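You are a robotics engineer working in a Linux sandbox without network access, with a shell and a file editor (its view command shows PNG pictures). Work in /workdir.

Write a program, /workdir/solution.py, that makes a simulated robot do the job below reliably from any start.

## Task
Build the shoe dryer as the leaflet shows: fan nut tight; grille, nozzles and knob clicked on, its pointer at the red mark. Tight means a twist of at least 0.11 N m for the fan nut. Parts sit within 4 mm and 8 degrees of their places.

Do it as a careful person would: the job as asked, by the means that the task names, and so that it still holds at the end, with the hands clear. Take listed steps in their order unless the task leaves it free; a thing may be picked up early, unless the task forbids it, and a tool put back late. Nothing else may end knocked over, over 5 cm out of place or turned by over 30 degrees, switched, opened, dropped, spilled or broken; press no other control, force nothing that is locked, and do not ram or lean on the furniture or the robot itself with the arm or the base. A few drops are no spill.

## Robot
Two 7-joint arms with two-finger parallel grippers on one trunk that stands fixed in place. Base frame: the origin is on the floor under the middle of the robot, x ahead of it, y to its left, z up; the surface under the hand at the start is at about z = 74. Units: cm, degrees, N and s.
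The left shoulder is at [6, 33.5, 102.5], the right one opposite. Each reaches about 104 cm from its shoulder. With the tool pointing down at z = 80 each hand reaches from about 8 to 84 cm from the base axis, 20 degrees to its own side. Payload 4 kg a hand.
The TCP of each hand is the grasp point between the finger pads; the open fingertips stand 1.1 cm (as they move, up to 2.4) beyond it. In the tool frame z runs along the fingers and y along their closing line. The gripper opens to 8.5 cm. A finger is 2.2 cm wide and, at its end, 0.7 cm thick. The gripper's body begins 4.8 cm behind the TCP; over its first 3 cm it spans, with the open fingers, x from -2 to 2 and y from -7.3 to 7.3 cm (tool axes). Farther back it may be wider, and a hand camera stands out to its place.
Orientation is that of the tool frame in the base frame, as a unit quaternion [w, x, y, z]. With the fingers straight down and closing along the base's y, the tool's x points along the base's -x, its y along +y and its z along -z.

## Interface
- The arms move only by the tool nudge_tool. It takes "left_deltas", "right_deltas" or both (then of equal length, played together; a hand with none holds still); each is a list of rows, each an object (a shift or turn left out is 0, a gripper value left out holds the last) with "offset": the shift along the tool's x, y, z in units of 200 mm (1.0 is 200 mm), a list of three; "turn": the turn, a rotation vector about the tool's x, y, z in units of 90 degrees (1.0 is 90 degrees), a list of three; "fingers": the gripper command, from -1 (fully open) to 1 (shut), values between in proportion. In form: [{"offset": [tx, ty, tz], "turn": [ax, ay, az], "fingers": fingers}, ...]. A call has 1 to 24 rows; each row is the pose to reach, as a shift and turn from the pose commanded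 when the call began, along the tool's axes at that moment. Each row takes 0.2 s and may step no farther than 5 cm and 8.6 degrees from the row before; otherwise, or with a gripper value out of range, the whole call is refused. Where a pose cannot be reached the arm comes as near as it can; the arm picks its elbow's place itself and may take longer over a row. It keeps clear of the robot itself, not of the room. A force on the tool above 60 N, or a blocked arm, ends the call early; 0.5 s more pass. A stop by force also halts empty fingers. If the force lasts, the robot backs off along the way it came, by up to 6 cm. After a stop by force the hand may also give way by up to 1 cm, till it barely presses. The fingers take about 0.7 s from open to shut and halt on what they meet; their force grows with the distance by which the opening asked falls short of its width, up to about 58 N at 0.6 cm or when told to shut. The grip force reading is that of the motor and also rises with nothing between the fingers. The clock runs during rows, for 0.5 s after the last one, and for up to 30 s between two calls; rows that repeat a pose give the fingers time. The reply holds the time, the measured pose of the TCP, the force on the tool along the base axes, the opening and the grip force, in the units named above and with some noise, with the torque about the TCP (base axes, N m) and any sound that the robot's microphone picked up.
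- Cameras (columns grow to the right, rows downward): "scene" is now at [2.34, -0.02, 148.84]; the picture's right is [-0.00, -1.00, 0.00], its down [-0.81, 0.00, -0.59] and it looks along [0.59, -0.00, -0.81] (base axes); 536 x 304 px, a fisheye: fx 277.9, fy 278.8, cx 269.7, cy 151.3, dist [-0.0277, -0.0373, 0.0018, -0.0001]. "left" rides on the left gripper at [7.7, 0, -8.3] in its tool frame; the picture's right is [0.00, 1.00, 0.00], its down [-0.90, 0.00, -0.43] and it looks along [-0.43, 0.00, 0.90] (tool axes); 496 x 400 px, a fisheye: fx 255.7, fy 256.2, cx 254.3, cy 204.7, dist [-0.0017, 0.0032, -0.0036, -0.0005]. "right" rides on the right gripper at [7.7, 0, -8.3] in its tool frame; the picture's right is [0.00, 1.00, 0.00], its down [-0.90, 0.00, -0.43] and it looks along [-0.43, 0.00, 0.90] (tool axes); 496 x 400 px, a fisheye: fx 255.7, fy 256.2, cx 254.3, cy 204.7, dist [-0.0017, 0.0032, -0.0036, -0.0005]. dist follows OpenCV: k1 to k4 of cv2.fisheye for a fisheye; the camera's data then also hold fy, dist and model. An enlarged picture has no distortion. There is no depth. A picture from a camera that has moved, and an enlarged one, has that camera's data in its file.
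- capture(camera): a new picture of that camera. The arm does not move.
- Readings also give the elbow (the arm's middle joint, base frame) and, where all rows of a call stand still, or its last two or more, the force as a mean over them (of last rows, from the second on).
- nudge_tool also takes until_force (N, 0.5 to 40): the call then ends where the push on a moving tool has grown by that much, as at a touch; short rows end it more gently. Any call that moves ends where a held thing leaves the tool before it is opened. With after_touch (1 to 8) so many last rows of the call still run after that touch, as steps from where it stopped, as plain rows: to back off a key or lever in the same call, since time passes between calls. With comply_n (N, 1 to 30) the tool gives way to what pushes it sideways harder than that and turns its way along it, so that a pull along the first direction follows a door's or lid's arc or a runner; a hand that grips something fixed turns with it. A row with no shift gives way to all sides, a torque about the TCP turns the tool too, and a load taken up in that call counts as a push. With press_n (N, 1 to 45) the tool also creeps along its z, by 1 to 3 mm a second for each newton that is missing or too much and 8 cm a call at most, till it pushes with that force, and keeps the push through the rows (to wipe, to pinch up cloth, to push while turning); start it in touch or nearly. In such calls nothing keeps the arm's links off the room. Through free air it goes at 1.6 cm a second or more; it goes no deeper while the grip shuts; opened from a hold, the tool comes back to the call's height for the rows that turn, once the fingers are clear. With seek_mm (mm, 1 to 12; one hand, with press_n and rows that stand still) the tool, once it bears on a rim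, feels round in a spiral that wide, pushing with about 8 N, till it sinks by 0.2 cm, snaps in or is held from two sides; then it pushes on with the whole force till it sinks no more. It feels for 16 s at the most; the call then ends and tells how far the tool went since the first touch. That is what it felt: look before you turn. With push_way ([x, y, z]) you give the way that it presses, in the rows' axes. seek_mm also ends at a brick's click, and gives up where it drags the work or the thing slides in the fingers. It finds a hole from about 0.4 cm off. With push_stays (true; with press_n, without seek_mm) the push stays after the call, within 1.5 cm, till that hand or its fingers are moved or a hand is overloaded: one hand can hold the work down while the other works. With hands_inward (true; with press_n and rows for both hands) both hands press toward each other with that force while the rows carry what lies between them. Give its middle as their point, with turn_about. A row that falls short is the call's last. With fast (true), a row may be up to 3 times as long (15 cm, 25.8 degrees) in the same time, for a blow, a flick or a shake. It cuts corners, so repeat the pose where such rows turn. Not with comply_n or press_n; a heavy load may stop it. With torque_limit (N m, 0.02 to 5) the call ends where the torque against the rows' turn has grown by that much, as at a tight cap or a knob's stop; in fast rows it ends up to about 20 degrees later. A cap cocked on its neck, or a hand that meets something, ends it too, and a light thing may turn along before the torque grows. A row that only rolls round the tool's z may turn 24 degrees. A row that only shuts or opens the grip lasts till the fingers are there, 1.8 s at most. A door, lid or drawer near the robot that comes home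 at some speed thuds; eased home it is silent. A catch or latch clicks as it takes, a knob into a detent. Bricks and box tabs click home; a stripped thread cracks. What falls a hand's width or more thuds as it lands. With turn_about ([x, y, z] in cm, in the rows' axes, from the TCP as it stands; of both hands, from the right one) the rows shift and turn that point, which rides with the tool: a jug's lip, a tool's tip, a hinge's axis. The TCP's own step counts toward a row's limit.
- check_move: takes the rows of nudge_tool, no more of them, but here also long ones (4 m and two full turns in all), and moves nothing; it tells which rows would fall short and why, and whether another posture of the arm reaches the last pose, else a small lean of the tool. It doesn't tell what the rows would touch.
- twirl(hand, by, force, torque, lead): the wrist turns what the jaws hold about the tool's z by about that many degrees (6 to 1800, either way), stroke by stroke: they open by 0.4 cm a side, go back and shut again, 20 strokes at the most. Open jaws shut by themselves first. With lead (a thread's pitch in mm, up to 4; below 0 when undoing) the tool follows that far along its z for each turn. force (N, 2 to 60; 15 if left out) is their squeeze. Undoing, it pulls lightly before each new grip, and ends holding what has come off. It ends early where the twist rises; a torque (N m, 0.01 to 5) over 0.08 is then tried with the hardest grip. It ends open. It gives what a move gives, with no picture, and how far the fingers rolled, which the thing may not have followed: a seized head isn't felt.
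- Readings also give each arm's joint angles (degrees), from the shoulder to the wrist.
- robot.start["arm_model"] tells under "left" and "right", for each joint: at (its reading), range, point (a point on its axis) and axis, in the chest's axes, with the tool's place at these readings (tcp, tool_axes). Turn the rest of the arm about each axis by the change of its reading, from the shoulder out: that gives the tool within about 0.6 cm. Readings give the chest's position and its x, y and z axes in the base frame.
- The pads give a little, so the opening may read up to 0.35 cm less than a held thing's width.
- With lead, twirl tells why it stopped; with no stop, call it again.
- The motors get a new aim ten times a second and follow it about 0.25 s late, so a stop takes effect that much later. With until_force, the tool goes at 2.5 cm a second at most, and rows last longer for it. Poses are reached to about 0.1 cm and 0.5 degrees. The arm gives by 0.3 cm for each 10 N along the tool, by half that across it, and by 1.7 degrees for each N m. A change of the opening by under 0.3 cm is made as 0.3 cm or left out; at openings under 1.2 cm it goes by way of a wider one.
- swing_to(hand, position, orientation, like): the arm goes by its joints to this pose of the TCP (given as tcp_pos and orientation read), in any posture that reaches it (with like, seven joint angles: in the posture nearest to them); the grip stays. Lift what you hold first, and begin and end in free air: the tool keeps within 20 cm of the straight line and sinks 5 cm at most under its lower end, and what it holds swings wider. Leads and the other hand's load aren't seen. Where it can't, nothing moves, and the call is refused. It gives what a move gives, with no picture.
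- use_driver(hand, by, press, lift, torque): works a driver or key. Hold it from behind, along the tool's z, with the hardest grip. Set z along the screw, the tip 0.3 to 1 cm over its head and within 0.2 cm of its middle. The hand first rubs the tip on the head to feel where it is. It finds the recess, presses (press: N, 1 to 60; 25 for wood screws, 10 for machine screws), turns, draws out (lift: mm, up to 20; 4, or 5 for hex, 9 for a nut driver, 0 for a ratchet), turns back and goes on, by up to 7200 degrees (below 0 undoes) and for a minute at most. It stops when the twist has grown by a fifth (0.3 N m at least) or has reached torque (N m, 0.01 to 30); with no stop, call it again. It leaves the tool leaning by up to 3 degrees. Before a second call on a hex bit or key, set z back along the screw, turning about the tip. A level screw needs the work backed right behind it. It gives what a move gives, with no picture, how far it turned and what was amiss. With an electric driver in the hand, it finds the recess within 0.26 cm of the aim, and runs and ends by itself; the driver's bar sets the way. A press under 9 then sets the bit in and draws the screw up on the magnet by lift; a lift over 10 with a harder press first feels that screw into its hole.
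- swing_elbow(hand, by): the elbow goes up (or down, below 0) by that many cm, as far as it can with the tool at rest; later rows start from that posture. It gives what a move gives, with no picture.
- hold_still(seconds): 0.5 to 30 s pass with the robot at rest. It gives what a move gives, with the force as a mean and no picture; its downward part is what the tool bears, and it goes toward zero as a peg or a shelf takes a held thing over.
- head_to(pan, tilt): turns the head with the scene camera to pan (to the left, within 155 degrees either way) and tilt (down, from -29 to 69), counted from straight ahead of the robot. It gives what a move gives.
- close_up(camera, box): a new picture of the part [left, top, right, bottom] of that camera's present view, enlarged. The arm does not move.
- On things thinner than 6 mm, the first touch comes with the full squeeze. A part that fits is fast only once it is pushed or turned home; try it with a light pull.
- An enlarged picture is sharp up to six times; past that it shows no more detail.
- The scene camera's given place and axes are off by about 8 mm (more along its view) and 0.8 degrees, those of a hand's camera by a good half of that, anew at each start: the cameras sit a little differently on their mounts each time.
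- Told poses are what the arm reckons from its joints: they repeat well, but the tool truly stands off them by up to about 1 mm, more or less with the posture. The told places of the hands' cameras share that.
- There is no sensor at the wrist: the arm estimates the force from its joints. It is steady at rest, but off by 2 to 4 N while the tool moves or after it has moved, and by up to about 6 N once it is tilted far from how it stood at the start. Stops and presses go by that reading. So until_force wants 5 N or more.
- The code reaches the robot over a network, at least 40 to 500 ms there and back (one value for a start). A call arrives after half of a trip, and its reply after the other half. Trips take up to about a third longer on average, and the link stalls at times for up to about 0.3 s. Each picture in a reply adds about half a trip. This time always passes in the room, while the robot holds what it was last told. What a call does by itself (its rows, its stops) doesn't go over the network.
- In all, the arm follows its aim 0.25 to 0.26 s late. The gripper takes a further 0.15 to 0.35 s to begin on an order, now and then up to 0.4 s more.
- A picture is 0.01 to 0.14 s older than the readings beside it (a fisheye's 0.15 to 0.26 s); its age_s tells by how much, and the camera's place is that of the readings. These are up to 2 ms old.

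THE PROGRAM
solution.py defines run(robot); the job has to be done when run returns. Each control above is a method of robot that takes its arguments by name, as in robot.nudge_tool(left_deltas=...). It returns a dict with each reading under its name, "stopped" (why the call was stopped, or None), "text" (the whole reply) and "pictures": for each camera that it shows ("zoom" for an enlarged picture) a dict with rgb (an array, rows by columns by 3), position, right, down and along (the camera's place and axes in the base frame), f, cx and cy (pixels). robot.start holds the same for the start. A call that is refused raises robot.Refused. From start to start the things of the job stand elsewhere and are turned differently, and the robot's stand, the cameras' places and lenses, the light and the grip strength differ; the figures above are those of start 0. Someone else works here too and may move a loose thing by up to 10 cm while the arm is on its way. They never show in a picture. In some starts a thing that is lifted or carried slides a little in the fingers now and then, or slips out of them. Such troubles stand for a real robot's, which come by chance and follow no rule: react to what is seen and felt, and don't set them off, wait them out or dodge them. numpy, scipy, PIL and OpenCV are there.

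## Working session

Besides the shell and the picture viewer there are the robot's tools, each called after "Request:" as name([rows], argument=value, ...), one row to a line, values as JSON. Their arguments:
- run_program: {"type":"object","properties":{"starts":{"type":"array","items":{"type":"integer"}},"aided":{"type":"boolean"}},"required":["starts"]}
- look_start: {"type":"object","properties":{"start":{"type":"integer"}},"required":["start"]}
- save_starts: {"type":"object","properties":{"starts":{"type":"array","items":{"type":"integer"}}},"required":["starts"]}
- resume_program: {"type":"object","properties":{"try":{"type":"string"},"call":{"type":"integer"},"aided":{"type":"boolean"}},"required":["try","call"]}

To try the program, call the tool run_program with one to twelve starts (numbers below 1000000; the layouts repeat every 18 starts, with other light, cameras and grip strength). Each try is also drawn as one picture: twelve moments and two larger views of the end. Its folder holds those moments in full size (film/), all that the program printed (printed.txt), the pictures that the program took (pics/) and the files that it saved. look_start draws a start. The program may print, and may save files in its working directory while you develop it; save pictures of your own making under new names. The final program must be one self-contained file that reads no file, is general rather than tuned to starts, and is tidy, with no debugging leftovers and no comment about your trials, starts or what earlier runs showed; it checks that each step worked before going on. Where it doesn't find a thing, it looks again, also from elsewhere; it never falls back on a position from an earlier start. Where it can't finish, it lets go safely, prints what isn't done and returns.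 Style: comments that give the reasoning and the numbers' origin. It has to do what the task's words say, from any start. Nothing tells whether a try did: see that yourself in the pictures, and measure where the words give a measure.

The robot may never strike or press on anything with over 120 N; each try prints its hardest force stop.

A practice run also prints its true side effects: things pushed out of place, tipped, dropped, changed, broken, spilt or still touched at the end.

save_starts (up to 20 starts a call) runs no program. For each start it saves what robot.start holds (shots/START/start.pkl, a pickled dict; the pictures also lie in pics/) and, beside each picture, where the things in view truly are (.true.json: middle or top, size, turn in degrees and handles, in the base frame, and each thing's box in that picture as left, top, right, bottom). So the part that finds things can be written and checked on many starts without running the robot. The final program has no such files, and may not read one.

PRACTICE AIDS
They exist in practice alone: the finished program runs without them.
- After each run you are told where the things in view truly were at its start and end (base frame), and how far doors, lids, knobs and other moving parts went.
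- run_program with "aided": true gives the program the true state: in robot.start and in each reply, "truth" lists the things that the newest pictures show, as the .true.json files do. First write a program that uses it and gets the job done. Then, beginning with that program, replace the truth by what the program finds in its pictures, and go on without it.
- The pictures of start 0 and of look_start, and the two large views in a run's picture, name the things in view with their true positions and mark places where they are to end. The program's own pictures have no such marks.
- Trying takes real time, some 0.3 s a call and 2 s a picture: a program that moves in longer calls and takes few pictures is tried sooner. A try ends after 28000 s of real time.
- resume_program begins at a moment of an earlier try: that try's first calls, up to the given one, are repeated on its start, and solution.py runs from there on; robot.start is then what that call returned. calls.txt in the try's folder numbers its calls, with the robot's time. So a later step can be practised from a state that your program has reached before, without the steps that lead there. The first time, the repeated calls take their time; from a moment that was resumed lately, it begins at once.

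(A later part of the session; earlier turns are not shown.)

Request:
run_program(starts=[1,4,7,9,12,13,14,17], aided=true)

```text
start 1: the program ran to its end; ended at 494 s after 206 calls; force stops 0; side effects: none; picture: runs/015_start1/film.png
truly, at the start (base frame, cm): fan wheel middle [55.8, -27.0, 76.3], turned -57.0 degrees; dust filter middle [44.5, -26.0, 75.9], turned -90.0 degrees; scent cartridge middle [36.0, -33.6, 77.4], turned -111.0 degrees; lint strainer middle [37.5, 19.0, 75.6], turned -90.0 degrees; long air pipe middle [57.5, 40.0, 81.9], turned -90.0 degrees; lint strainer middle [37.5, 26.0, 75.6], turned -90.0 degrees; long air pipe middle [57.5, 26.0, 81.9], turned -90.0 degrees; lint strainer middle [37.5, 33.0, 75.6], turned -90.0 degrees; short air pipe middle [57.5, 19.0, 79.4], turned -90.0 degrees; lint strainer middle [34.4, 41.4, 75.6], turned 35.0 degrees; short air pipe middle [57.5, 33.0, 79.4], turned -90.0 degrees; fan nut middle [30.3, -32.3, 75.5], turned 167.0 degrees; fan grille middle [55.5, -39.5, 76.7], turned -90.0 degrees; timer knob middle [38.9, -41.5, 75.9], turned 10.0 degrees; blue shoe nozzle middle [47.0, 19.0, 78.0], turned -90.0 degrees; blue shoe nozzle middle [47.0, 34.0, 78.0], turned -90.0 degrees
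truly, at the end (base frame, cm): fan wheel middle [28.9, 1.1, 76.3], turned 105.0 degrees; dust filter middle [44.5, -26.0, 75.9], turned -90.0 degrees; scent cartridge middle [36.0, -33.6, 77.4], turned -111.0 degrees; lint strainer middle [37.5, 19.0, 75.6], turned -90.0 degrees; long air pipe middle [57.5, 40.0, 81.9], turned -90.0 degrees; lint strainer middle [37.5, 26.0, 75.6], turned -90.0 degrees; long air pipe middle [57.5, 26.0, 81.9], turned -90.0 degrees; lint strainer middle [37.5, 33.0, 75.6], turned -90.0 degrees; short air pipe middle [57.5, 19.0, 79.4], turned -90.0 degrees; lint strainer middle [34.4, 41.4, 75.6], turned 35.0 degrees; short air pipe middle [57.5, 33.0, 79.4], turned -90.0 degrees; fan nut middle [30.3, -32.3, 75.5], turned 167.0 degrees; fan grille middle [55.5, -39.5, 76.7], turned -90.0 degrees; timer knob middle [38.9, -41.5, 75.9], turned 10.0 degrees; blue shoe nozzle middle [47.0, 19.0, 78.0], turned -90.0 degrees; blue shoe nozzle middle [47.0, 34.0, 78.0], turned -90.0 degrees
Trouble: the fan wheel is not where it was seen.
Not fitted: fan wheel, fan nut, filter, grille, knob, cartridge, strainer, strainer, strainer, strainer, long pipe, long pipe, short pipe, short pipe, blue nozzle, blue nozzle, orange nozzle, orange nozzle.

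start 4: the program ran to its end; ended at 428 s after 201 calls; force stops 0; side effects: none; picture: runs/015_start4/film.png
truly, at the start (base frame, cm): fan wheel middle [66.5, -25.5, 76.3], turned -90.0 degrees; dust filter middle [54.5, -26.0, 75.9], turned -90.0 degrees; scent cartridge middle [41.7, -28.0, 77.4], turned 66.0 degrees; lint strainer middle [47.5, 19.0, 75.6], turned -90.0 degrees; long air pipe middle [67.5, 40.0, 81.9], turned -90.0 degrees; lint strainer middle [47.5, 26.0, 75.6], turned -90.0 degrees; long air pipe middle [67.5, 26.0, 81.9], turned -90.0 degrees; lint strainer middle [47.5, 33.0, 75.6], turned -90.0 degrees; short air pipe middle [67.5, 19.0, 79.4], turned -90.0 degrees; lint strainer middle [47.4, 41.3, 75.6], turned -45.0 degrees; short air pipe middle [67.5, 33.0, 79.4], turned -90.0 degrees; fan nut middle [43.1, -36.6, 75.5], turned -138.0 degrees; fan grille middle [64.1, -42.8, 76.7], turned 10.0 degrees; timer knob middle [48.5, -40.8, 75.9], turned 106.0 degrees; blue shoe nozzle middle [57.0, 19.0, 78.0], turned -90.0 degrees; blue shoe nozzle middle [57.0, 34.0, 78.0], turned -90.0 degrees
truly, at the end (base frame, cm): fan wheel middle [39.0, 0.6, 76.3], turned 121.0 degrees; dust filter middle [54.5, -26.0, 75.9], turned -90.0 degrees; scent cartridge middle [41.7, -28.0, 77.4], turned 66.0 degrees; lint strainer middle [47.5, 19.0, 75.6], turned -90.0 degrees; long air pipe middle [67.5, 40.0, 81.9], turned -90.0 degrees; lint strainer middle [47.5, 26.0, 75.6], turned -90.0 degrees; long air pipe middle [67.5, 26.0, 81.9], turned -90.0 degrees; lint strainer middle [47.5, 33.0, 75.6], turned -90.0 degrees; short air pipe middle [67.5, 19.0, 79.4], turned -90.0 degrees; lint strainer middle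 [47.4, 41.3, 75.6], turned -45.0 degrees; short air pipe middle [67.5, 33.0, 79.4], turned -90.0 degrees; fan nut middle [43.1, -36.6, 75.5], turned -138.0 degrees; fan grille middle [64.1, -42.8, 76.7], turned 10.0 degrees; timer knob middle [48.5, -40.8, 75.9], turned 106.0 degrees; blue shoe nozzle middle [57.0, 19.0, 78.0], turned -90.0 degrees; blue shoe nozzle middle [57.0, 34.0, 78.0], turned -90.0 degrees
Not fitted: fan wheel, fan nut, filter, grille, knob, cartridge, strainer, strainer, strainer, strainer, long pipe, long pipe, short pipe, short pipe, blue nozzle, blue nozzle, orange nozzle, orange nozzle.

start 7: the program ran to its end; ended at 409 s after 192 calls; force stops 0; side effects: none; picture: runs/015_start7/film.png
truly, at the start (base frame, cm): fan wheel middle [58.2, -35.8, 76.3], turned -34.0 degrees; dust filter middle [34.1, -44.4, 75.9], turned -78.0 degrees; scent cartridge middle [33.3, -32.1, 77.4], turned 82.0 degrees; lint strainer middle [42.5, 9.0, 75.6], turned -90.0 degrees; long air pipe middle [62.5, 30.0, 81.9], turned -90.0 degrees; lint strainer middle [42.5, 16.0, 75.6], turned -90.0 degrees; long air pipe middle [62.5, 16.0, 81.9], turned -90.0 degrees; lint strainer middle [42.5, 23.0, 75.6], turned -90.0 degrees; short air pipe middle [62.5, 9.0, 79.4], turned -90.0 degrees; lint strainer middle [42.5, 30.0, 75.6], turned -90.0 degrees; short air pipe middle [62.5, 23.0, 79.4], turned -90.0 degrees; fan nut middle [47.0, -33.7, 75.5], turned -144.0 degrees; fan grille middle [60.5, -49.5, 76.7], turned -90.0 degrees; timer knob middle [42.9, -51.9, 75.9], turned 39.0 degrees; blue shoe nozzle middle [52.0, 9.0, 78.0], turned -90.0 degrees; blue shoe nozzle middle [52.0, 24.0, 78.0], turned -90.0 degrees
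truly, at the end (base frame, cm): fan wheel middle [33.9, 3.0, 76.3], turned 99.0 degrees; dust filter middle [34.1, -44.4, 75.9], turned -78.0 degrees; scent cartridge middle [33.3, -32.1, 77.4], turned 82.0 degrees; lint strainer middle [42.5, 9.0, 75.6], turned -90.0 degrees; long air pipe middle [62.5, 30.0, 81.9], turned -90.0 degrees; lint strainer middle [42.5, 16.0, 75.6], turned -90.0 degrees; long air pipe middle [62.5, 16.0, 81.9], turned -90.0 degrees; lint strainer middle [42.5, 23.0, 75.6], turned -90.0 degrees; short air pipe middle [62.5, 9.0, 79.4], turned -90.0 degrees; lint strainer middle [42.5, 30.0, 75.6], turned -90.0 degrees; short air pipe middle [62.5, 23.0, 79.4], turned -90.0 degrees; fan nut middle [47.0, -33.7, 75.5], turned -144.0 degrees; fan grille middle [60.5, -49.5, 76.7], turned -90.0 degrees; timer knob middle [42.9, -51.9, 75.9], turned 39.0 degrees; blue shoe nozzle middle [52.0, 9.0, 78.0], turned -90.0 degrees; blue shoe nozzle middle [52.0, 24.0, 78.0], turned -90.0 degrees
Not fitted: fan wheel, fan nut, filter, grille, knob, cartridge, strainer, strainer, strainer, strainer, long pipe, long pipe, short pipe, short pipe, blue nozzle, blue nozzle, orange nozzle, orange nozzle.

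start 9: the program ran to its end; ended at 319 s after 175 calls; force stops 0; side effects: none; picture: runs/015_start9/film.png
truly, at the start (base frame, cm): fan wheel middle [32.1, -37.9, 76.3], turned -24.0 degrees; dust filter middle [38.5, -51.7, 75.9], turned -145.0 degrees; scent cartridge middle [56.4, -36.8, 77.4], turned 53.0 degrees; lint strainer middle [42.5, 9.0, 75.6], turned -90.0 degrees; long air pipe middle [63.2, 32.6, 82.0], turned -3.0 degrees; lint strainer middle [42.5, 16.0, 75.6], turned -90.0 degrees; long air pipe middle [62.5, 16.0, 81.9], turned -90.0 degrees; lint strainer middle [42.5, 23.0, 75.6], turned -90.0 degrees; short air pipe middle [62.5, 9.0, 79.4], turned -90.0 degrees; lint strainer middle [44.0, 31.6, 75.6], turned -177.0 degrees; short air pipe middle [62.5, 23.0, 79.4], turned -90.0 degrees; fan nut middle [50.6, -55.3, 75.5], turned 171.0 degrees; fan grille middle [60.5, -49.5, 76.7], turned -90.0 degrees; timer knob middle [45.9, -40.4, 75.9], turned 178.0 degrees; blue shoe nozzle middle [52.0, 9.0, 78.0], turned -90.0 degrees; blue shoe nozzle middle [52.0, 24.0, 78.0], turned -90.0 degrees
truly, at the end (base frame, cm): fan wheel middle [35.6, -31.7, 76.3], turned 94.0 degrees; dust filter middle [38.5, -51.7, 75.9], turned -145.0 degrees; scent cartridge middle [56.4, -36.8, 77.4], turned 53.0 degrees; lint strainer middle [42.5, 9.0, 75.6], turned -90.0 degrees; long air pipe middle [63.3, 32.6, 81.9], turned -1.0 degrees; lint strainer middle [42.5, 16.0, 75.6], turned -90.0 degrees; long air pipe middle [62.5, 16.0, 81.9], turned -90.0 degrees; lint strainer middle [42.5, 23.0, 75.6], turned -90.0 degrees; short air pipe middle [62.5, 9.0, 79.4], turned -90.0 degrees; lint strainer middle [44.0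, 31.6, 75.6], turned -177.0 degrees; short air pipe middle [62.5, 23.0, 79.4], turned -90.0 degrees; fan nut middle [50.6, -55.3, 75.5], turned 171.0 degrees; fan grille middle [60.5, -49.5, 76.7], turned -90.0 degrees; timer knob middle [45.9, -40.4, 75.9], turned 178.0 degrees; blue shoe nozzle middle [52.0, 9.0, 78.0], turned -90.0 degrees; blue shoe nozzle middle [52.0, 24.0, 78.0], turned -90.0 degrees
Not fitted: fan wheel, fan nut, filter, grille, knob, cartridge, strainer, strainer, strainer, strainer, long pipe, long pipe, short pipe, short pipe, blue nozzle, blue nozzle, orange nozzle, orange nozzle.

start 12: the program ran to its end; ended at 441 s after 190 calls; force stops 0; side effects: none; picture: runs/015_start12/film.png
truly, at the start (base frame, cm): fan wheel middle [55.3, -26.0, 76.3], turned 33.0 degrees; dust filter middle [27.8, -25.4, 75.9], turned 54.0 degrees; scent cartridge middle [36.0, -34.9, 77.4], turned 14.0 degrees; lint strainer middle [37.5, 19.0, 75.6], turned -90.0 degrees; long air pipe middle [54.1, 42.6, 81.9], turned 58.0 degrees; lint strainer middle [61.0, 42.5, 75.6], turned 117.0 degrees; long air pipe middle [57.5, 26.0, 81.9], turned -90.0 degrees; lint strainer middle [37.5, 33.0, 75.6], turned -90.0 degrees; short air pipe middle [57.5, 19.0, 79.4], turned -90.0 degrees; lint strainer middle [39.8, 42.1, 75.6], turned -99.0 degrees; short air pipe middle [57.5, 33.0, 79.4], turned -90.0 degrees; fan nut middle [37.8, -41.0, 75.5], turned -145.0 degrees; fan grille middle [55.5, -39.5, 76.7], turned -90.0 degrees; timer knob middle [46.4, -46.2, 75.9], turned 174.0 degrees; blue shoe nozzle middle [47.0, 19.0, 78.0], turned -90.0 degrees; blue shoe nozzle middle [47.0, 34.0, 78.0], turned -90.0 degrees
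truly, at the end (base frame, cm): fan wheel middle [28.8, -2.9, 76.3], turned -119.0 degrees; dust filter middle [27.8, -25.4, 75.9], turned 55.0 degrees; scent cartridge middle [36.0, -34.9, 77.4], turned 14.0 degrees; lint strainer middle [37.5, 19.0, 75.6], turned -90.0 degrees; long air pipe middle [54.1, 42.6, 81.9], turned 58.0 degrees; lint strainer middle [61.0, 42.5, 75.6], turned 117.0 degrees; long air pipe middle [57.5, 26.0, 81.9], turned -90.0 degrees; lint strainer middle [37.5, 33.0, 75.6], turned -90.0 degrees; short air pipe middle [57.5, 19.0, 79.4], turned -90.0 degrees; lint strainer middle [39.8, 42.1, 75.6], turned -99.0 degrees; short air pipe middle [57.5, 33.0, 79.4], turned -90.0 degrees; fan nut middle [37.8, -41.0, 75.5], turned -145.0 degrees; fan grille middle [55.5, -39.5, 76.7], turned -90.0 degrees; timer knob middle [46.4, -46.2, 75.9], turned 174.0 degrees; blue shoe nozzle middle [47.0, 19.0, 78.0], turned -90.0 degrees; blue shoe nozzle middle [47.0, 34.0, 78.0], turned -90.0 degrees
Not fitted: fan wheel, fan nut, filter, grille, knob, cartridge, strainer, strainer, strainer, strainer, long pipe, long pipe, short pipe, short pipe, blue nozzle, blue nozzle, orange nozzle, orange nozzle.

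start 13: the program ran to its end; ended at 376 s after 185 calls; force stops 0; side effects: none; picture: runs/015_start13/film.png
truly, at the start (base frame, cm): fan wheel middle [57.0, -19.4, 76.3], turned 95.0 degrees; dust filter middle [28.0, -27.6, 75.9], turned -114.0 degrees; scent cartridge middle [31.1, -16.0, 77.4], turned -27.0 degrees; lint strainer middle [37.5, 24.0, 75.6], turned -90.0 degrees; long air pipe middle [53.6, 46.4, 81.9], turned 81.0 degrees; lint strainer middle [37.5, 31.0, 75.6], turned -90.0 degrees; long air pipe middle [57.5, 31.0, 81.9], turned -90.0 degrees; lint strainer middle [37.5, 38.0, 75.6], turned -90.0 degrees; short air pipe middle [57.5, 24.0, 79.4], turned -90.0 degrees; lint strainer middle [37.3, 46.9, 75.6], turned -1.0 degrees; short air pipe middle [67.9, 47.1, 75.8], turned -87.0 degrees; fan nut middle [37.5, -37.8, 75.5], turned -80.0 degrees; fan grille middle [54.1, -37.6, 76.7], turned 68.0 degrees; timer knob middle [37.4, -31.9, 75.9], turned -82.0 degrees; blue shoe nozzle middle [47.0, 24.0, 78.0], turned -90.0 degrees; blue shoe nozzle middle [47.0, 39.0, 78.0], turned -90.0 degrees
truly, at the end (base frame, cm): fan wheel middle [44.8, -20.2, 76.3], turned 105.0 degrees; dust filter middle [28.0, -27.6, 75.9], turned -114.0 degrees; scent cartridge middle [31.1, -16.0, 77.4], turned -27.0 degrees; lint strainer middle [37.5, 24.0, 75.6], turned -90.0 degrees; long air pipe middle [53.6, 46.4, 81.9], turned 81.0 degrees; lint strainer middle [37.5, 31.0, 75.6], turned -90.0 degrees; long air pipe middle [57.5, 31.0, 81.9], turned -90.0 degrees; lint strainer middle [37.5, 38.0, 75.6], turned -90.0 degrees; short air pipe middle [57.5, 24.0, 79.4], turned -90.0 degrees; lint strainer middle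 [37.3, 46.9, 75.6], turned -1.0 degrees; short air pipe middle [67.9, 47.1, 75.8], turned -87.0 degrees; fan nut middle [37.5, -37.8, 75.5], turned -80.0 degrees; fan grille middle [54.1, -37.6, 76.7], turned 68.0 degrees; timer knob middle [37.4, -31.9, 75.9], turned -82.0 degrees; blue shoe nozzle middle [47.0, 24.0, 78.0], turned -90.0 degrees; blue shoe nozzle middle [47.0, 39.0, 78.0], turned -90.0 degrees
Not fitted: fan wheel, fan nut, filter, grille, knob, cartridge, strainer, strainer, strainer, strainer, long pipe, long pipe, short pipe, short pipe, blue nozzle, blue nozzle, orange nozzle, orange nozzle.

start 14: the program ran to its end; ended at 399 s after 195 calls; force stops 0; side effects: none; picture: runs/015_start14/film.png
truly, at the start (base frame, cm): fan wheel middle [56.5, -25.5, 76.3], turned -90.0 degrees; dust filter middle [33.4, -38.9, 75.9], turned -40.0 degrees; scent cartridge middle [48.6, -23.9, 77.4], turned 130.0 degrees; lint strainer middle [37.5, 19.0, 75.6], turned -90.0 degrees; long air pipe middle [62.6, 42.4, 81.9], turned 1.0 degrees; lint strainer middle [37.5, 26.0, 75.6], turned -90.0 degrees; long air pipe middle [57.5, 26.0, 81.9], turned -90.0 degrees; lint strainer middle [37.5, 33.0, 75.6], turned -90.0 degrees; short air pipe middle [57.5, 19.0, 79.4], turned -90.0 degrees; lint strainer middle [37.5, 40.0, 75.6], turned -90.0 degrees; short air pipe middle [53.9, 42.6, 79.4], turned -166.0 degrees; fan nut middle [35.2, -21.0, 75.5], turned 11.0 degrees; fan grille middle [56.3, -40.2, 76.7], turned -105.0 degrees; timer knob middle [41.9, -28.0, 75.9], turned -102.0 degrees; blue shoe nozzle middle [47.0, 19.0, 78.0], turned -90.0 degrees; blue shoe nozzle middle [47.0, 34.0, 78.0], turned -90.0 degrees
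truly, at the end (base frame, cm): fan wheel middle [59.1, -26.6, 76.3], turned -122.0 degrees; dust filter middle [33.4, -38.9, 75.9], turned -40.0 degrees; scent cartridge middle [48.6, -23.9, 77.4], turned 130.0 degrees; lint strainer middle [37.5, 19.0, 75.6], turned -90.0 degrees; long air pipe middle [62.6, 42.5, 81.9], turned 1.0 degrees; lint strainer middle [37.5, 26.0, 75.6], turned -90.0 degrees; long air pipe middle [57.5, 26.0, 81.9], turned -90.0 degrees; lint strainer middle [37.5, 33.0, 75.6], turned -90.0 degrees; short air pipe middle [57.5, 19.0, 79.4], turned -90.0 degrees; lint strainer middle [37.5, 40.0, 75.6], turned -90.0 degrees; short air pipe middle [53.9, 42.6, 79.4], turned -166.0 degrees; fan nut middle [35.2, -21.0, 75.5], turned 11.0 degrees; fan grille middle [56.3, -40.2, 76.7], turned -104.0 degrees; timer knob middle [41.9, -28.0, 75.9], turned -102.0 degrees; blue shoe nozzle middle [47.0, 19.0, 78.0], turned -90.0 degrees; blue shoe nozzle middle [47.0, 34.0, 78.0], turned -90.0 degrees
Trouble: the fan wheel is not where it was seen.
Not fitted: fan wheel, fan nut, filter, grille, knob, cartridge, strainer, strainer, strainer, strainer, long pipe, long pipe, short pipe, short pipe, blue nozzle, blue nozzle, orange nozzle, orange nozzle.

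start 17: the program ran to its end; ended at 372 s after 175 calls; force stops 0; side effects: none; picture: runs/015_start17/film.png
truly, at the start (base frame, cm): fan wheel middle [61.5, -20.5, 76.3], turned -90.0 degrees; dust filter middle [49.5, -21.0, 75.9], turned -90.0 degrees; scent cartridge middle [44.1, -33.6, 77.4], turned -64.0 degrees; lint strainer middle [42.5, 24.0, 75.6], turned -90.0 degrees; long air pipe middle [62.5, 45.0, 81.9], turned -90.0 degrees; lint strainer middle [42.5, 31.0, 75.6], turned -90.0 degrees; long air pipe middle [62.5, 31.0, 81.9], turned -90.0 degrees; lint strainer middle [42.5, 38.0, 75.6], turned -90.0 degrees; short air pipe middle [62.5, 24.0, 79.4], turned -90.0 degrees; lint strainer middle [42.5, 45.0, 75.6], turned -90.0 degrees; short air pipe middle [62.5, 38.0, 79.4], turned -90.0 degrees; fan nut middle [40.1, -27.4, 75.5], turned 104.0 degrees; fan grille middle [62.7, -36.5, 76.7], turned 85.0 degrees; timer knob middle [52.1, -38.6, 75.9], turned -159.0 degrees; blue shoe nozzle middle [52.0, 24.0, 78.0], turned -90.0 degrees; blue shoe nozzle middle [52.0, 39.0, 78.0], turned -90.0 degrees
truly, at the end (base frame, cm): fan wheel middle [36.9, -40.1, 76.6], turned -165.0 degrees; dust filter middle [49.5, -21.0, 75.9], turned -90.0 degrees; scent cartridge middle [44.1, -33.6, 77.4], turned -64.0 degrees; lint strainer middle [42.5, 24.0, 75.6], turned -90.0 degrees; long air pipe middle [62.5, 45.0, 81.9], turned -90.0 degrees; lint strainer middle [42.5, 31.0, 75.6], turned -90.0 degrees; long air pipe middle [62.5, 31.0, 81.9], turned -90.0 degrees; lint strainer middle [42.5, 38.0, 75.6], turned -90.0 degrees; short air pipe middle [62.5, 24.0, 79.4], turned -90.0 degrees; lint strainer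 middle [42.5, 45.0, 75.6], turned -90.0 degrees; short air pipe middle [62.5, 38.0, 79.4], turned -90.0 degrees; fan nut middle [40.1, -27.4, 75.5], turned 104.0 degrees; fan grille middle [62.7, -36.5, 76.7], turned 85.0 degrees; timer knob middle [52.1, -38.6, 75.9], turned -159.0 degrees; blue shoe nozzle middle [52.0, 24.0, 78.0], turned -90.0 degrees; blue shoe nozzle middle [52.0, 39.0, 78.0], turned -90.0 degrees
Not fitted: fan wheel, fan nut, filter, grille, knob, cartridge, strainer, strainer, strainer, strainer, long pipe, long pipe, short pipe, short pipe, blue nozzle, blue nozzle, orange nozzle, orange nozzle.
```

```bash
cd /workdir; ls dev dev/src; wc -l dev/src/*; cat dev/src/00_head.py dev/src/10_geometry.py dev/src/20_things.py
```

```text
dev:
aid_head.py
aid_run.py
base.py
cal.pkl
cal0.py
calls.py
corr0_left.npy
corr0_right.npy
geo.py
hooks.py
lib.py
mk.sh
mont.py
probe1.py
prof.py
show.sh
src
src_014
t1.py
t_cal.py
t_find.py
t_plan.py
t_sur.py
tune.py
tune2.py

dev/src:
00_head.py
10_geometry.py
20_things.py
30_vision.py
40_arm.py
50_bench.py
60_job.py
   18 dev/src/00_head.py
  233 dev/src/10_geometry.py
  177 dev/src/20_things.py
  289 dev/src/30_vision.py
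  190 dev/src/40_arm.py
  258 dev/src/50_bench.py
  386 dev/src/60_job.py
 1551 total
"""Builds the shoe dryer in the leaflet's order.

Lengths are in cm, angles in degrees, forces in N, places in the robot's base frame.

Every thing is known by its shape.  One model of that shape serves to find it in pictures
(its edges), to tell what it hides, and to keep the hands clear of it (its distance field).
"""
from collections import Counter
from contextlib import suppress
from dataclasses import dataclass, replace
from functools import cache, cached_property
from itertools import product

import cv2
import numpy as np
from scipy.ndimage import maximum_filter1d, minimum_filter
from scipy.optimize import least_squares
from scipy.spatial.transform import Rotation, Slerp


# ---------------------------------------------------------------------------- geometry

UP = np.array([0.0, 0.0, 1.0])
DOWN_AXES = np.diag([-1.0, 1.0, -1.0])  # the tool pointing down, closing along y


def length(v):
    return np.linalg.norm(v, axis=-1)


def unit(v):
    return v / (length(v)[..., None] + 1e-12)


def dot(a, b):
    return np.sum(a * b, axis=-1)


def wrap(angle):
    return (angle + 180) % 360 - 180


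def heading(v):
    return np.degrees(np.arctan2(v[..., 1], v[..., 0]))


def turn(vector):
    """Rotation matrix, or a stack of them, from rotation vectors in degrees."""
    return Rotation.from_rotvec(vector, degrees=True).as_matrix()


def turn_vector(R):
    return Rotation.from_matrix(R).as_rotvec(degrees=True)


def turn_between(a, b):
    """The least rotation that takes direction a to direction b."""
    axis = np.cross(a, b)
    return turn(unit(axis) * np.degrees(np.arctan2(length(axis), dot(a, b))))


def spin(angle):
    """Rotation about z."""
    return turn(np.multiply.outer(angle, UP))


def lean(angle):
    """Rotation about y."""
    return turn(np.multiply.outer(angle, [0.0, 1.0, 0.0]))


class Pose:
    """A place p with axes R (columns); both may be stacks of the same length."""

    def __init__(self, p=(0, 0, 0), R=np.eye(3)):
        p, R = np.asarray(p, float), np.asarray(R, float)
        stack = np.broadcast_shapes(p.shape[:-1], R.shape[:-2])
        self.p, self.R = np.broadcast_to(p, stack + (3,)), np.broadcast_to(R, stack + (3, 3))

    def __matmul__(self, other):
        return Pose(self.p + (self.R @ other.p[..., None])[..., 0], self.R @ other.R)

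    def __getitem__(self, index):
        return Pose(self.p[index], self.R[index])

    def __len__(self):
        return len(self.p)

    @staticmethod
    def join(stacks):
        return Pose(np.concatenate([s.p for s in stacks]), np.concatenate([s.R for s in stacks]))

    @property
    def axis(self):
        return self.R[..., 2]

    @property
    def tilt(self):
        return np.degrees(np.arccos(np.clip(self.axis[..., 2], -1, 1)))

    def inverse(self):
        back = np.swapaxes(self.R, -1, -2)
        return Pose(-(back @ self.p[..., None])[..., 0], back)

    def outward(self, points):
        """Own coordinates (n by 3) to outer ones."""
        return points @ np.swapaxes(self.R, -1, -2) + self.p[..., None, :]

    def inward(self, points):
        return (points - self.p) @ self.R

    def raised(self, by):
        return Pose(self.p + np.multiply.outer(by, UP), self.R)

    def backed(self, by):
        return self @ Pose(-np.multiply.outer(by, UP))

    def at_height(self, z):
        return self.raised(z - self.p[..., 2])


class Round:
    """A solid of revolution about z, from its outline (r, z) taken anticlockwise."""

    CELL, BORDER = 0.025, 3.0

    def __init__(self, outline, at=(0, 0), painted=(), faint=()):
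        self.corners = np.array(outline, float)
        self.at = np.array([*at, 0.0])
        self.painted = painted  # circles (r, z) where only the colour changes
        self.faint = faint  # the like, but they show only from close by
        rim = spin(np.arange(0, 360, 15))[:, 0]
        rings = np.concatenate([np.linspace(a, b, int(length(b - a) / 2) + 1, endpoint=False)
                                for a, b in zip(self.corners, np.roll(self.corners, -1, 0))])
        self.hull = self.at + np.concatenate([r * rim + z * UP for r, z in rings])
        self.low = np.array([0, self.corners[:, 1].min() - self.BORDER])
        columns, rows = ((self.corners.max(0) + self.BORDER - self.low) / self.CELL).astype(int)
        inside = np.zeros((rows, columns), np.uint8)
        cv2.fillPoly(inside, [np.rint((self.corners - self.low) / self.CELL).astype(np.int32)], 1)
        self.field = self.CELL * (cv2.distanceTransform(1 - inside, cv2.DIST_L2, 5)
                                  - cv2.distanceTransform(inside, cv2.DIST_L2, 5))

    def distance(self, points):
        q = points - self.at
        column = np.hypot(q[..., 0], q[..., 1]) / self.CELL
        row = (q[..., 2] - self.low[1]) / self.CELL
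        i = np.clip(row + 0.5, 0, self.field.shape[0] - 1).astype(int)
        j = np.minimum(column + 0.5, self.field.shape[1] - 1).astype(int)
        beyond = np.hypot(row - i, column - j)
        return np.hypot(self.field[i, j], self.CELL * beyond * (beyond > 1)) * np.sign(self.field[i, j])

    def edges(self, eye, spacing):
        """Points on sharp rims and on the contour seen from eye, with their tangents."""
        eye = eye - self.at
        reach, side = np.hypot(*eye[:2]) + 1e-6, np.arctan2(eye[1], eye[0])
        run = np.roll(self.corners, -1, 0) - self.corners
        normals = unit(run[:, ::-1] * [1, -1])
        points, tangents = [np.empty((0, 3))], [np.empty((0, 3))]

        def ring(r, z, keep):
            count = max(12, int(2 * np.pi * r / spacing))
            a = np.arange(count) * 2 * np.pi / count
            a = side + a[keep(np.cos(a))]
            points.append(np.c_[r * np.cos(a), r * np.sin(a), np.full(len(a), z)])
            tangents.append(np.c_[-np.sin(a), np.cos(a), np.zeros(len(a))])

        for r, z in (*self.painted, *(self.faint if spacing < 0.14 else ())):
            ring(r, z, np.isfinite)
        for k, (r, z) in enumerate(self.corners):
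            before, after = normals[k - 1], normals[k]
            if r > 0 and before[0] * after[1] > before[1] * after[0]:  # hollow corners hardly show
                def seen(cos):
                    faces = [n[0] * (reach * cos - r) + n[1] * (eye[2] - z) > 0 for n in (before, after)]
                    sharp = before @ after < 0.8
                    return faces[0] | faces[1] if sharp else faces[0] ^ faces[1]
                ring(r, z, seen)
            if abs(after[0]) > 0.05 and r + run[k, 0] / 2 > 0:
                # A wall's contour lies where its normal is square to the line of sight.
                cos = (r - after[1] * (eye[2] - z) / after[0]) / reach
                if abs(cos) < 1 and after[0] > 0:
                    shown = length(run[k]) * reach / length(eye)
                    count = int(shown / spacing + 0.7)
                    along = self.corners[k] + run[k] * ((np.arange(count) + 0.5) / max(count, 1))[:, None]
                    for a in side + np.arccos(cos) * np.array([-1, 1]):
                        frame = np.array([[np.cos(a), np.sin(a), 0], UP])
                        points.append(along @ frame)
                        tangents.append(np.tile(unit(run[k]) @ frame, (count, 1)))
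        return np.concatenate(points) + self.at, np.concatenate(tangents)


class Block:
    """A box with rounded edges, or with rounded upright edges only."""

    def __init__(self, middle, size, rounding=0.0, corner=0.0):
        self.middle, self.half = np.array(middle, float), np.array(size) / 2
        self.rounding, self.corner = rounding, corner
        self.hull = self.middle + self.half * (np.array(list(np.ndindex(3, 3, 3))) - 1)

    def distance(self, points):
        q = np.abs(points - self.middle) - self.half + self.rounding
        flat = q[..., :2] + self.corner
        q = np.stack([length(np.maximum(flat, 0)) + np.minimum(flat.max(-1), 0) - self.corner, q[..., 2]], -1)
        return length(np.maximum(q, 0)) + np.minimum(q.max(-1), 0) - self.rounding

    def edges(self, eye, spacing):
        points, tangents = [], []
        for k in range(2 if self.corner else 3):
            along, first, second = np.roll(np.eye(3), -k, 0)
            half = self.half[k] - self.rounding - self.corner
            count = max(2, int(2 * half / spacing))
            line = np.outer(np.linspace(-half, half, count), along)
            for out in (first + second, first - second, second - first, -first - second):
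                core = self.middle + out * (self.half - self.rounding)
                normal = unit(np.cross(along, eye - core))
                normal = normal * np.sign(normal @ out)
                on_contour = np.all(normal * out > -1e-6)
                if on_contour or not self.rounding:
                    points.append(core + line + normal * self.rounding)
                    tangents.append(np.tile(along, (count, 1)))
        return np.concatenate(points), np.concatenate(tangents)


class Shape:
    """Solids less holes, with lines painted on them."""

    def __init__(self, solids, holes=(), lines=()):
        self.solids, self.holes, self.lines = solids, holes, np.array(lines, float)
        self.hull = np.concatenate([s.hull for s in solids])
        self.middle = (self.hull.min(0) + self.hull.max(0)) / 2
        self.size = 2 * length(self.hull - self.middle).max()

    def distance(self, points):
        d = np.min([s.distance(points) for s in self.solids], axis=0)
        for hole in self.holes:
            d = np.maximum(d, -hole.distance(points))
        return d

    def hides(self, points, eye):
        """Which points lie behind the shape's own material."""
        steps = np.cumsum(np.linspace(0.08, 0.4, 48))
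        rays = points[:, None] + unit(eye - points)[:, None] * steps[:, None]
        return self.distance(rays).min(1) < -0.05

    def edges(self, eye, spacing):
        found = [s.edges(eye, spacing) for s in self.solids]
        for a, b in self.lines:
            count = max(2, int(length(b - a) / spacing))
            found.append((a + np.outer((np.arange(count) + 0.5) / count, b - a), np.tile(unit(b - a), (count, 1))))
        points, tangents = (np.concatenate(x) for x in zip(*found))
        seen = ~self.hides(points, eye) & (points[:, 2] > -0.01)  # what is sunk into the plate shows no edge
        return points[seen], tangents[seen]


# ---------------------------------------------------------------------------- the kit
# All sizes were measured in calibrated close-ups.  A part's origin is the middle of its foot.

def oblong(x, y, z, half_x, half_y):
    corners = [(x + a * half_x, y + b * half_y, z) for a, b in ((1, 1), (-1, 1), (-1, -1), (1, -1))]
    return list(zip(corners, corners[1:] + corners[:1]))


@dataclass(frozen=True)
class Grip:
    """A way to hold a part; the yaws are those of the tool about the part's axis."""
    height: float  # of the pads on the part
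    beyond: float  # how far the fingertips go past that
    width: float
    yaws: tuple = tuple(range(0, 360, 15))
    tilts: tuple = (0, 10, 19, 28)  # a tilted tool reaches farther

    @property
    def opening(self):
        return min(self.width + 1.4, 8.5)

    def tools(self, tilt):
        """Poses of the tool in the part's frame, tilted about the closing line."""
        R = spin(np.array(self.yaws)) @ lean(tilt) @ DOWN_AXES
        # Tilted, one corner of each pad dips; under 30 degrees the grip moves up to make room for it.
        height = self.height + 0.01 * abs(tilt) * (abs(tilt) < 30)
        return Pose(height * UP + (self.beyond - tip_reach(self.width)) * R[..., 2], R)


@dataclass(frozen=True, eq=False)
class Mark:
    """Paint that tells apart those turns of a part that leave its outline the same."""
    turns: Pose
    bright: np.ndarray
    dark: np.ndarray


@dataclass(frozen=True, eq=False)
class Kind:
    name: str
    shape: Shape
    tint: tuple  # log(red / green) and log(blue / green), less those of the white plate
    grips: tuple  # from above
    waists: tuple = ()  # from the side, to right a part that has fallen over
    mark: Mark = None
    straddle: float = 0  # the opening at which the fingertips press on its top


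def pipe_kind(name, h):
    outline = [(0, 0), (1.6, 0), (1.6, h - 1.9), (2, h - 1.9), (2, h - 1.5), (1.6, h - 1.5), (1.6, h), (0, h)]
    return Kind(name, Shape([Round(outline, painted=[(1.33, 0), (1.33, h)])]), (0, 0), (Grip(h - 0.6, 0.6, 3.2),),
                tuple(Grip(z, 0.7, 3.2) for z in (h - 4.5, h / 2 + 1)), straddle=1.8)


def nozzle_kind(name, tint):
    outline = [(0, 0), (2.07, 0), (2.07, 1.7), (2.3, 2.3), (2.55, 3), (2.56, 4), (2.3, 4.9), (1.8, 5.55), (1.05, 6.04), (0, 6.2)]
    return Kind(name, Shape([Round(outline, painted=[(1.65, 0)])]), tint, (Grip(3.5, 1.3, 5.1),), (Grip(3.5, 0.9, 5.1),))


def patch(xs, ys, zs):
    return np.array(list(product(xs, ys, zs)), float)


FAN = Kind("fan wheel", Shape([Round([(0.46, 0), (3.78, 0), (3.78, 2.17), (3.38, 2.17), (3.38, 0.3), (1.1, 0.3),
                                      (1.1, 2.8), (0.46, 2.8)])]),
           (-0.77, 0.05), (Grip(2.25, 0.5, 2.2),), (Grip(1.4, 0.3, 7.55),), straddle=1.3)
NUT = Kind("fan nut", Shape([Round([(0, 0), (1.12, 0), (1.12, 1.3), (0, 1.3)], painted=[(0.46, 0), (0.46, 1.3)])]),
           (0.15, -0.7), (Grip(0.85, 0.45, 2.3, tilts=(0,)),), (Grip(0.9, 0.1, 2.3),))
FILTER = Kind("filter", Shape([Round([(0, 0), (4.3, 0), (4.3, 0.67), (0.75, 0.67), (0.75, 2.05), (0, 2.05)],
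                                     painted=[(3.98, 0.67)])]),
              (0.11, -0.66), (Grip(1.55, 0.5, 1.6),))
GRILLE = Kind("grille", Shape([Round([(5.02, 0), (5.42, 0), (5.42, 2), (1.1, 2), (1.1, 3.62), (0, 3.62), (0, 1.7), (5.02, 1.7)],
                                     painted=[(r, 2) for r in (5.03, 4.54, 4.23, 3.7, 3.4, 2.85, 2.53)])]),
              (0, 0), (Grip(2.95, 0.6, 2.2),))
# The knob's white pointer lies along its x.
KNOB = Kind("knob", Shape([Round([(0, 0), (1.5, 0), (1.5, 1.83), (1.35, 2.03), (0, 2.03)])], lines=oblong(0.7, 0, 2.04, 0.7, 0.2)),
            (0, 0), (Grip(1.45, 0.5, 3.0),), (Grip(1.3, 0.2, 3.0),),
            Mark(Pose(R=spin(np.arange(0, 360, 3))), patch((0.3, 0.6, 0.9, 1.2), (-0.08, 0.08), [2.04]),
                 patch((0.3, 0.6, 0.9, 1.1), (-0.45, 0.45), [2.04])))
# The cartridge is square; its lettering runs along the top of both broad faces.
CARTRIDGE = Kind("cartridge", Shape([Block((0, 0, 2.5), (2.2, 5, 5), rounding=0.3)]),
                 (0.24, 0.54), (Grip(4.2, 0.8, 5, (0, 180)), Grip(4.2, 0.8, 2.2, (90, 270))),
                 (Grip(2.8, 0.3, 5, (0, 180)), Grip(2.8, 0.3, 2.2, (90, 270))),
                 Mark(Pose(2.5 * UP, turn(np.outer((0, 90, 180, 270), (1, 0, 0)))) @ Pose(-2.5 * UP),
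                      *(patch((-1.11, 1.11), np.linspace(-1, 1, 9), zs) for zs in ((3.8, 4.1), (0.9, 1.2)))))
STRAINER = Kind("strainer", Shape([Round([(0, 0), (1.58, 0), (1.58, 1.5), (1.35, 1.5), (1.35, 0.2), (0, 0.2)],
                                         painted=[(1.35, 0)], faint=[(1.35, 0.2)])]),
                (0, 0), (Grip(1.2, 0.35, 3.2),), (Grip(1.0, 0.1, 3.2),))
PIPES = LONG_PIPE, SHORT_PIPE = pipe_kind("long pipe", 14), pipe_kind("short pipe", 9)
BLUE_NOZZLE, ORANGE_NOZZLE = nozzle_kind("blue nozzle", (-0.43, 0.56)), nozzle_kind("orange nozzle", (0.57, -0.7))

# The dryer's origin is the middle of the fan well, level with the plate's edge; x runs from dial to slot.
SOCKETS = [(8.38, -10.8), (8.38, 10.8), (-8.38, -10.8), (-8.38, 10.8)]
DRYER = Shape(
    [Block((0, 0, -2.8), (24.95, 28.95, 5.6), corner=3),
     Round([(4.08, -1), (5.6, -1), (5.6, 0.9), (4.94, 1.25), (4.94, 2.27), (4.6, 2.27), (4.38, 2.08), (4.38, 0.55), (4.08, 0.55)])]
    + [Round([(1.66, -1), (2.24, -1), (2.24, 1.5), (1.85, 1.5), (1.66, 1.3)], at=s) for s in SOCKETS],
    holes=[Round([(0, -3.9), (4.08, -3.9), (4.08, 1), (0, 1)]), Block((9.62, 0, 0), (2.6, 5.3, 4.9))]
    + [Round([(0, -2.65), (1.66, -2.65), (1.66, 1), (0, 1)], at=s) for s in SOCKETS],
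    lines=oblong(9.62, 0, 0, 1.3, 2.65))
LEAFLET = Shape([Block((0, 0, 15), (0.1, 42.2, 30.1))])
BUMP = Shape([Block((0, 0, 0), (1, 1, 1), rounding=0.5)])  # whatever a fingertip has met
BOARD, TABLE = -5.5, -6.4  # heights from the plate
LOW, HIGH = BOARD + 5, BOARD + 14  # heights to travel over: that of most parts, and that of the long pipes
BOARD_TINT = (-0.21, -0.12)


@dataclass(frozen=True, eq=False)
class Step:
    """One part and its place; heights are those of the part's foot, from the plate."""
    kind: Kind
    at: tuple
    seat: float
    rim: float  # where the part first meets what takes it
    tight: bool = False  # it is home only after a click or the hardest push

    @property
    def pose(self):
        return Pose((*self.at, self.seat))

    @property
    def depth(self):
        return self.rim - self.seat

    @property
    def fall(self):
        """The fingers can't follow a strainer into its socket: it is let go under the rim."""
        return self.depth - 0.4 if self.kind is STRAINER else 0

    @property
    def pushed(self):
        return self.kind not in (NUT, STRAINER)


# The leaflet's order.  The red mark lies along x from the knob.  A pipe stands on its strainer;
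# the long ones, with the blue nozzles, go on the slot's side.
STEPS = [Step(FAN, (0, 0), -3.6, 0.2), Step(NUT, (0, 0), -0.75, 0.2, tight=True), Step(FILTER, (0, 0), 0.65, 2.35),
         Step(GRILLE, (0, 0), 1.38, 2.35, tight=True), Step(KNOB, (-9.8, 0), 0.1, 1.15, tight=True),
         Step(CARTRIDGE, (9.62, 0), -2.5, 0.1, tight=True),
         *(Step(STRAINER, s, -2.55, 1.6) for s in SOCKETS),
         *(Step(LONG_PIPE if s[0] > 0 else SHORT_PIPE, s, -1, 1.6) for s in SOCKETS),
         *(Step(BLUE_NOZZLE, s, 11.5, 13, tight=True) for s in SOCKETS[:2]),
         *(Step(ORANGE_NOZZLE, s, 6.5, 8, tight=True) for s in SOCKETS[2:])]


@dataclass(eq=False)
class Thing:
    """A shape where it stands in the room."""
    shape: Shape
    pose: Pose
    kind: Kind = None

    @property
    def middle(self):
        return self.pose.outward(self.shape.middle[None])[0]

    @property
    def hull(self):
        return self.pose.outward(self.shape.hull)

    def distance(self, points):
        """Exact nearby, too small farther off."""
        d = length(points - self.middle) - self.shape.size / 2
        d[d < 8] = self.shape.distance(self.pose.inward(points[d < 8]))
        return d

    def overlaps(self, other):
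        points = np.concatenate([self.hull, (self.hull + self.middle) / 2])
        concentric = length(self.middle - other.middle) < min(self.shape.size, other.shape.size, 6) / 3  # as thin walls may be
        return concentric or other.distance(points).min() < -0.45

    def may_hide(self, points, eye):
        rays, spans = unit(eye - points), self.middle - points
        misses = length(spans - rays * np.maximum(dot(spans, rays), 0)[:, None])
        return np.any(misses < self.shape.size / 2)
```

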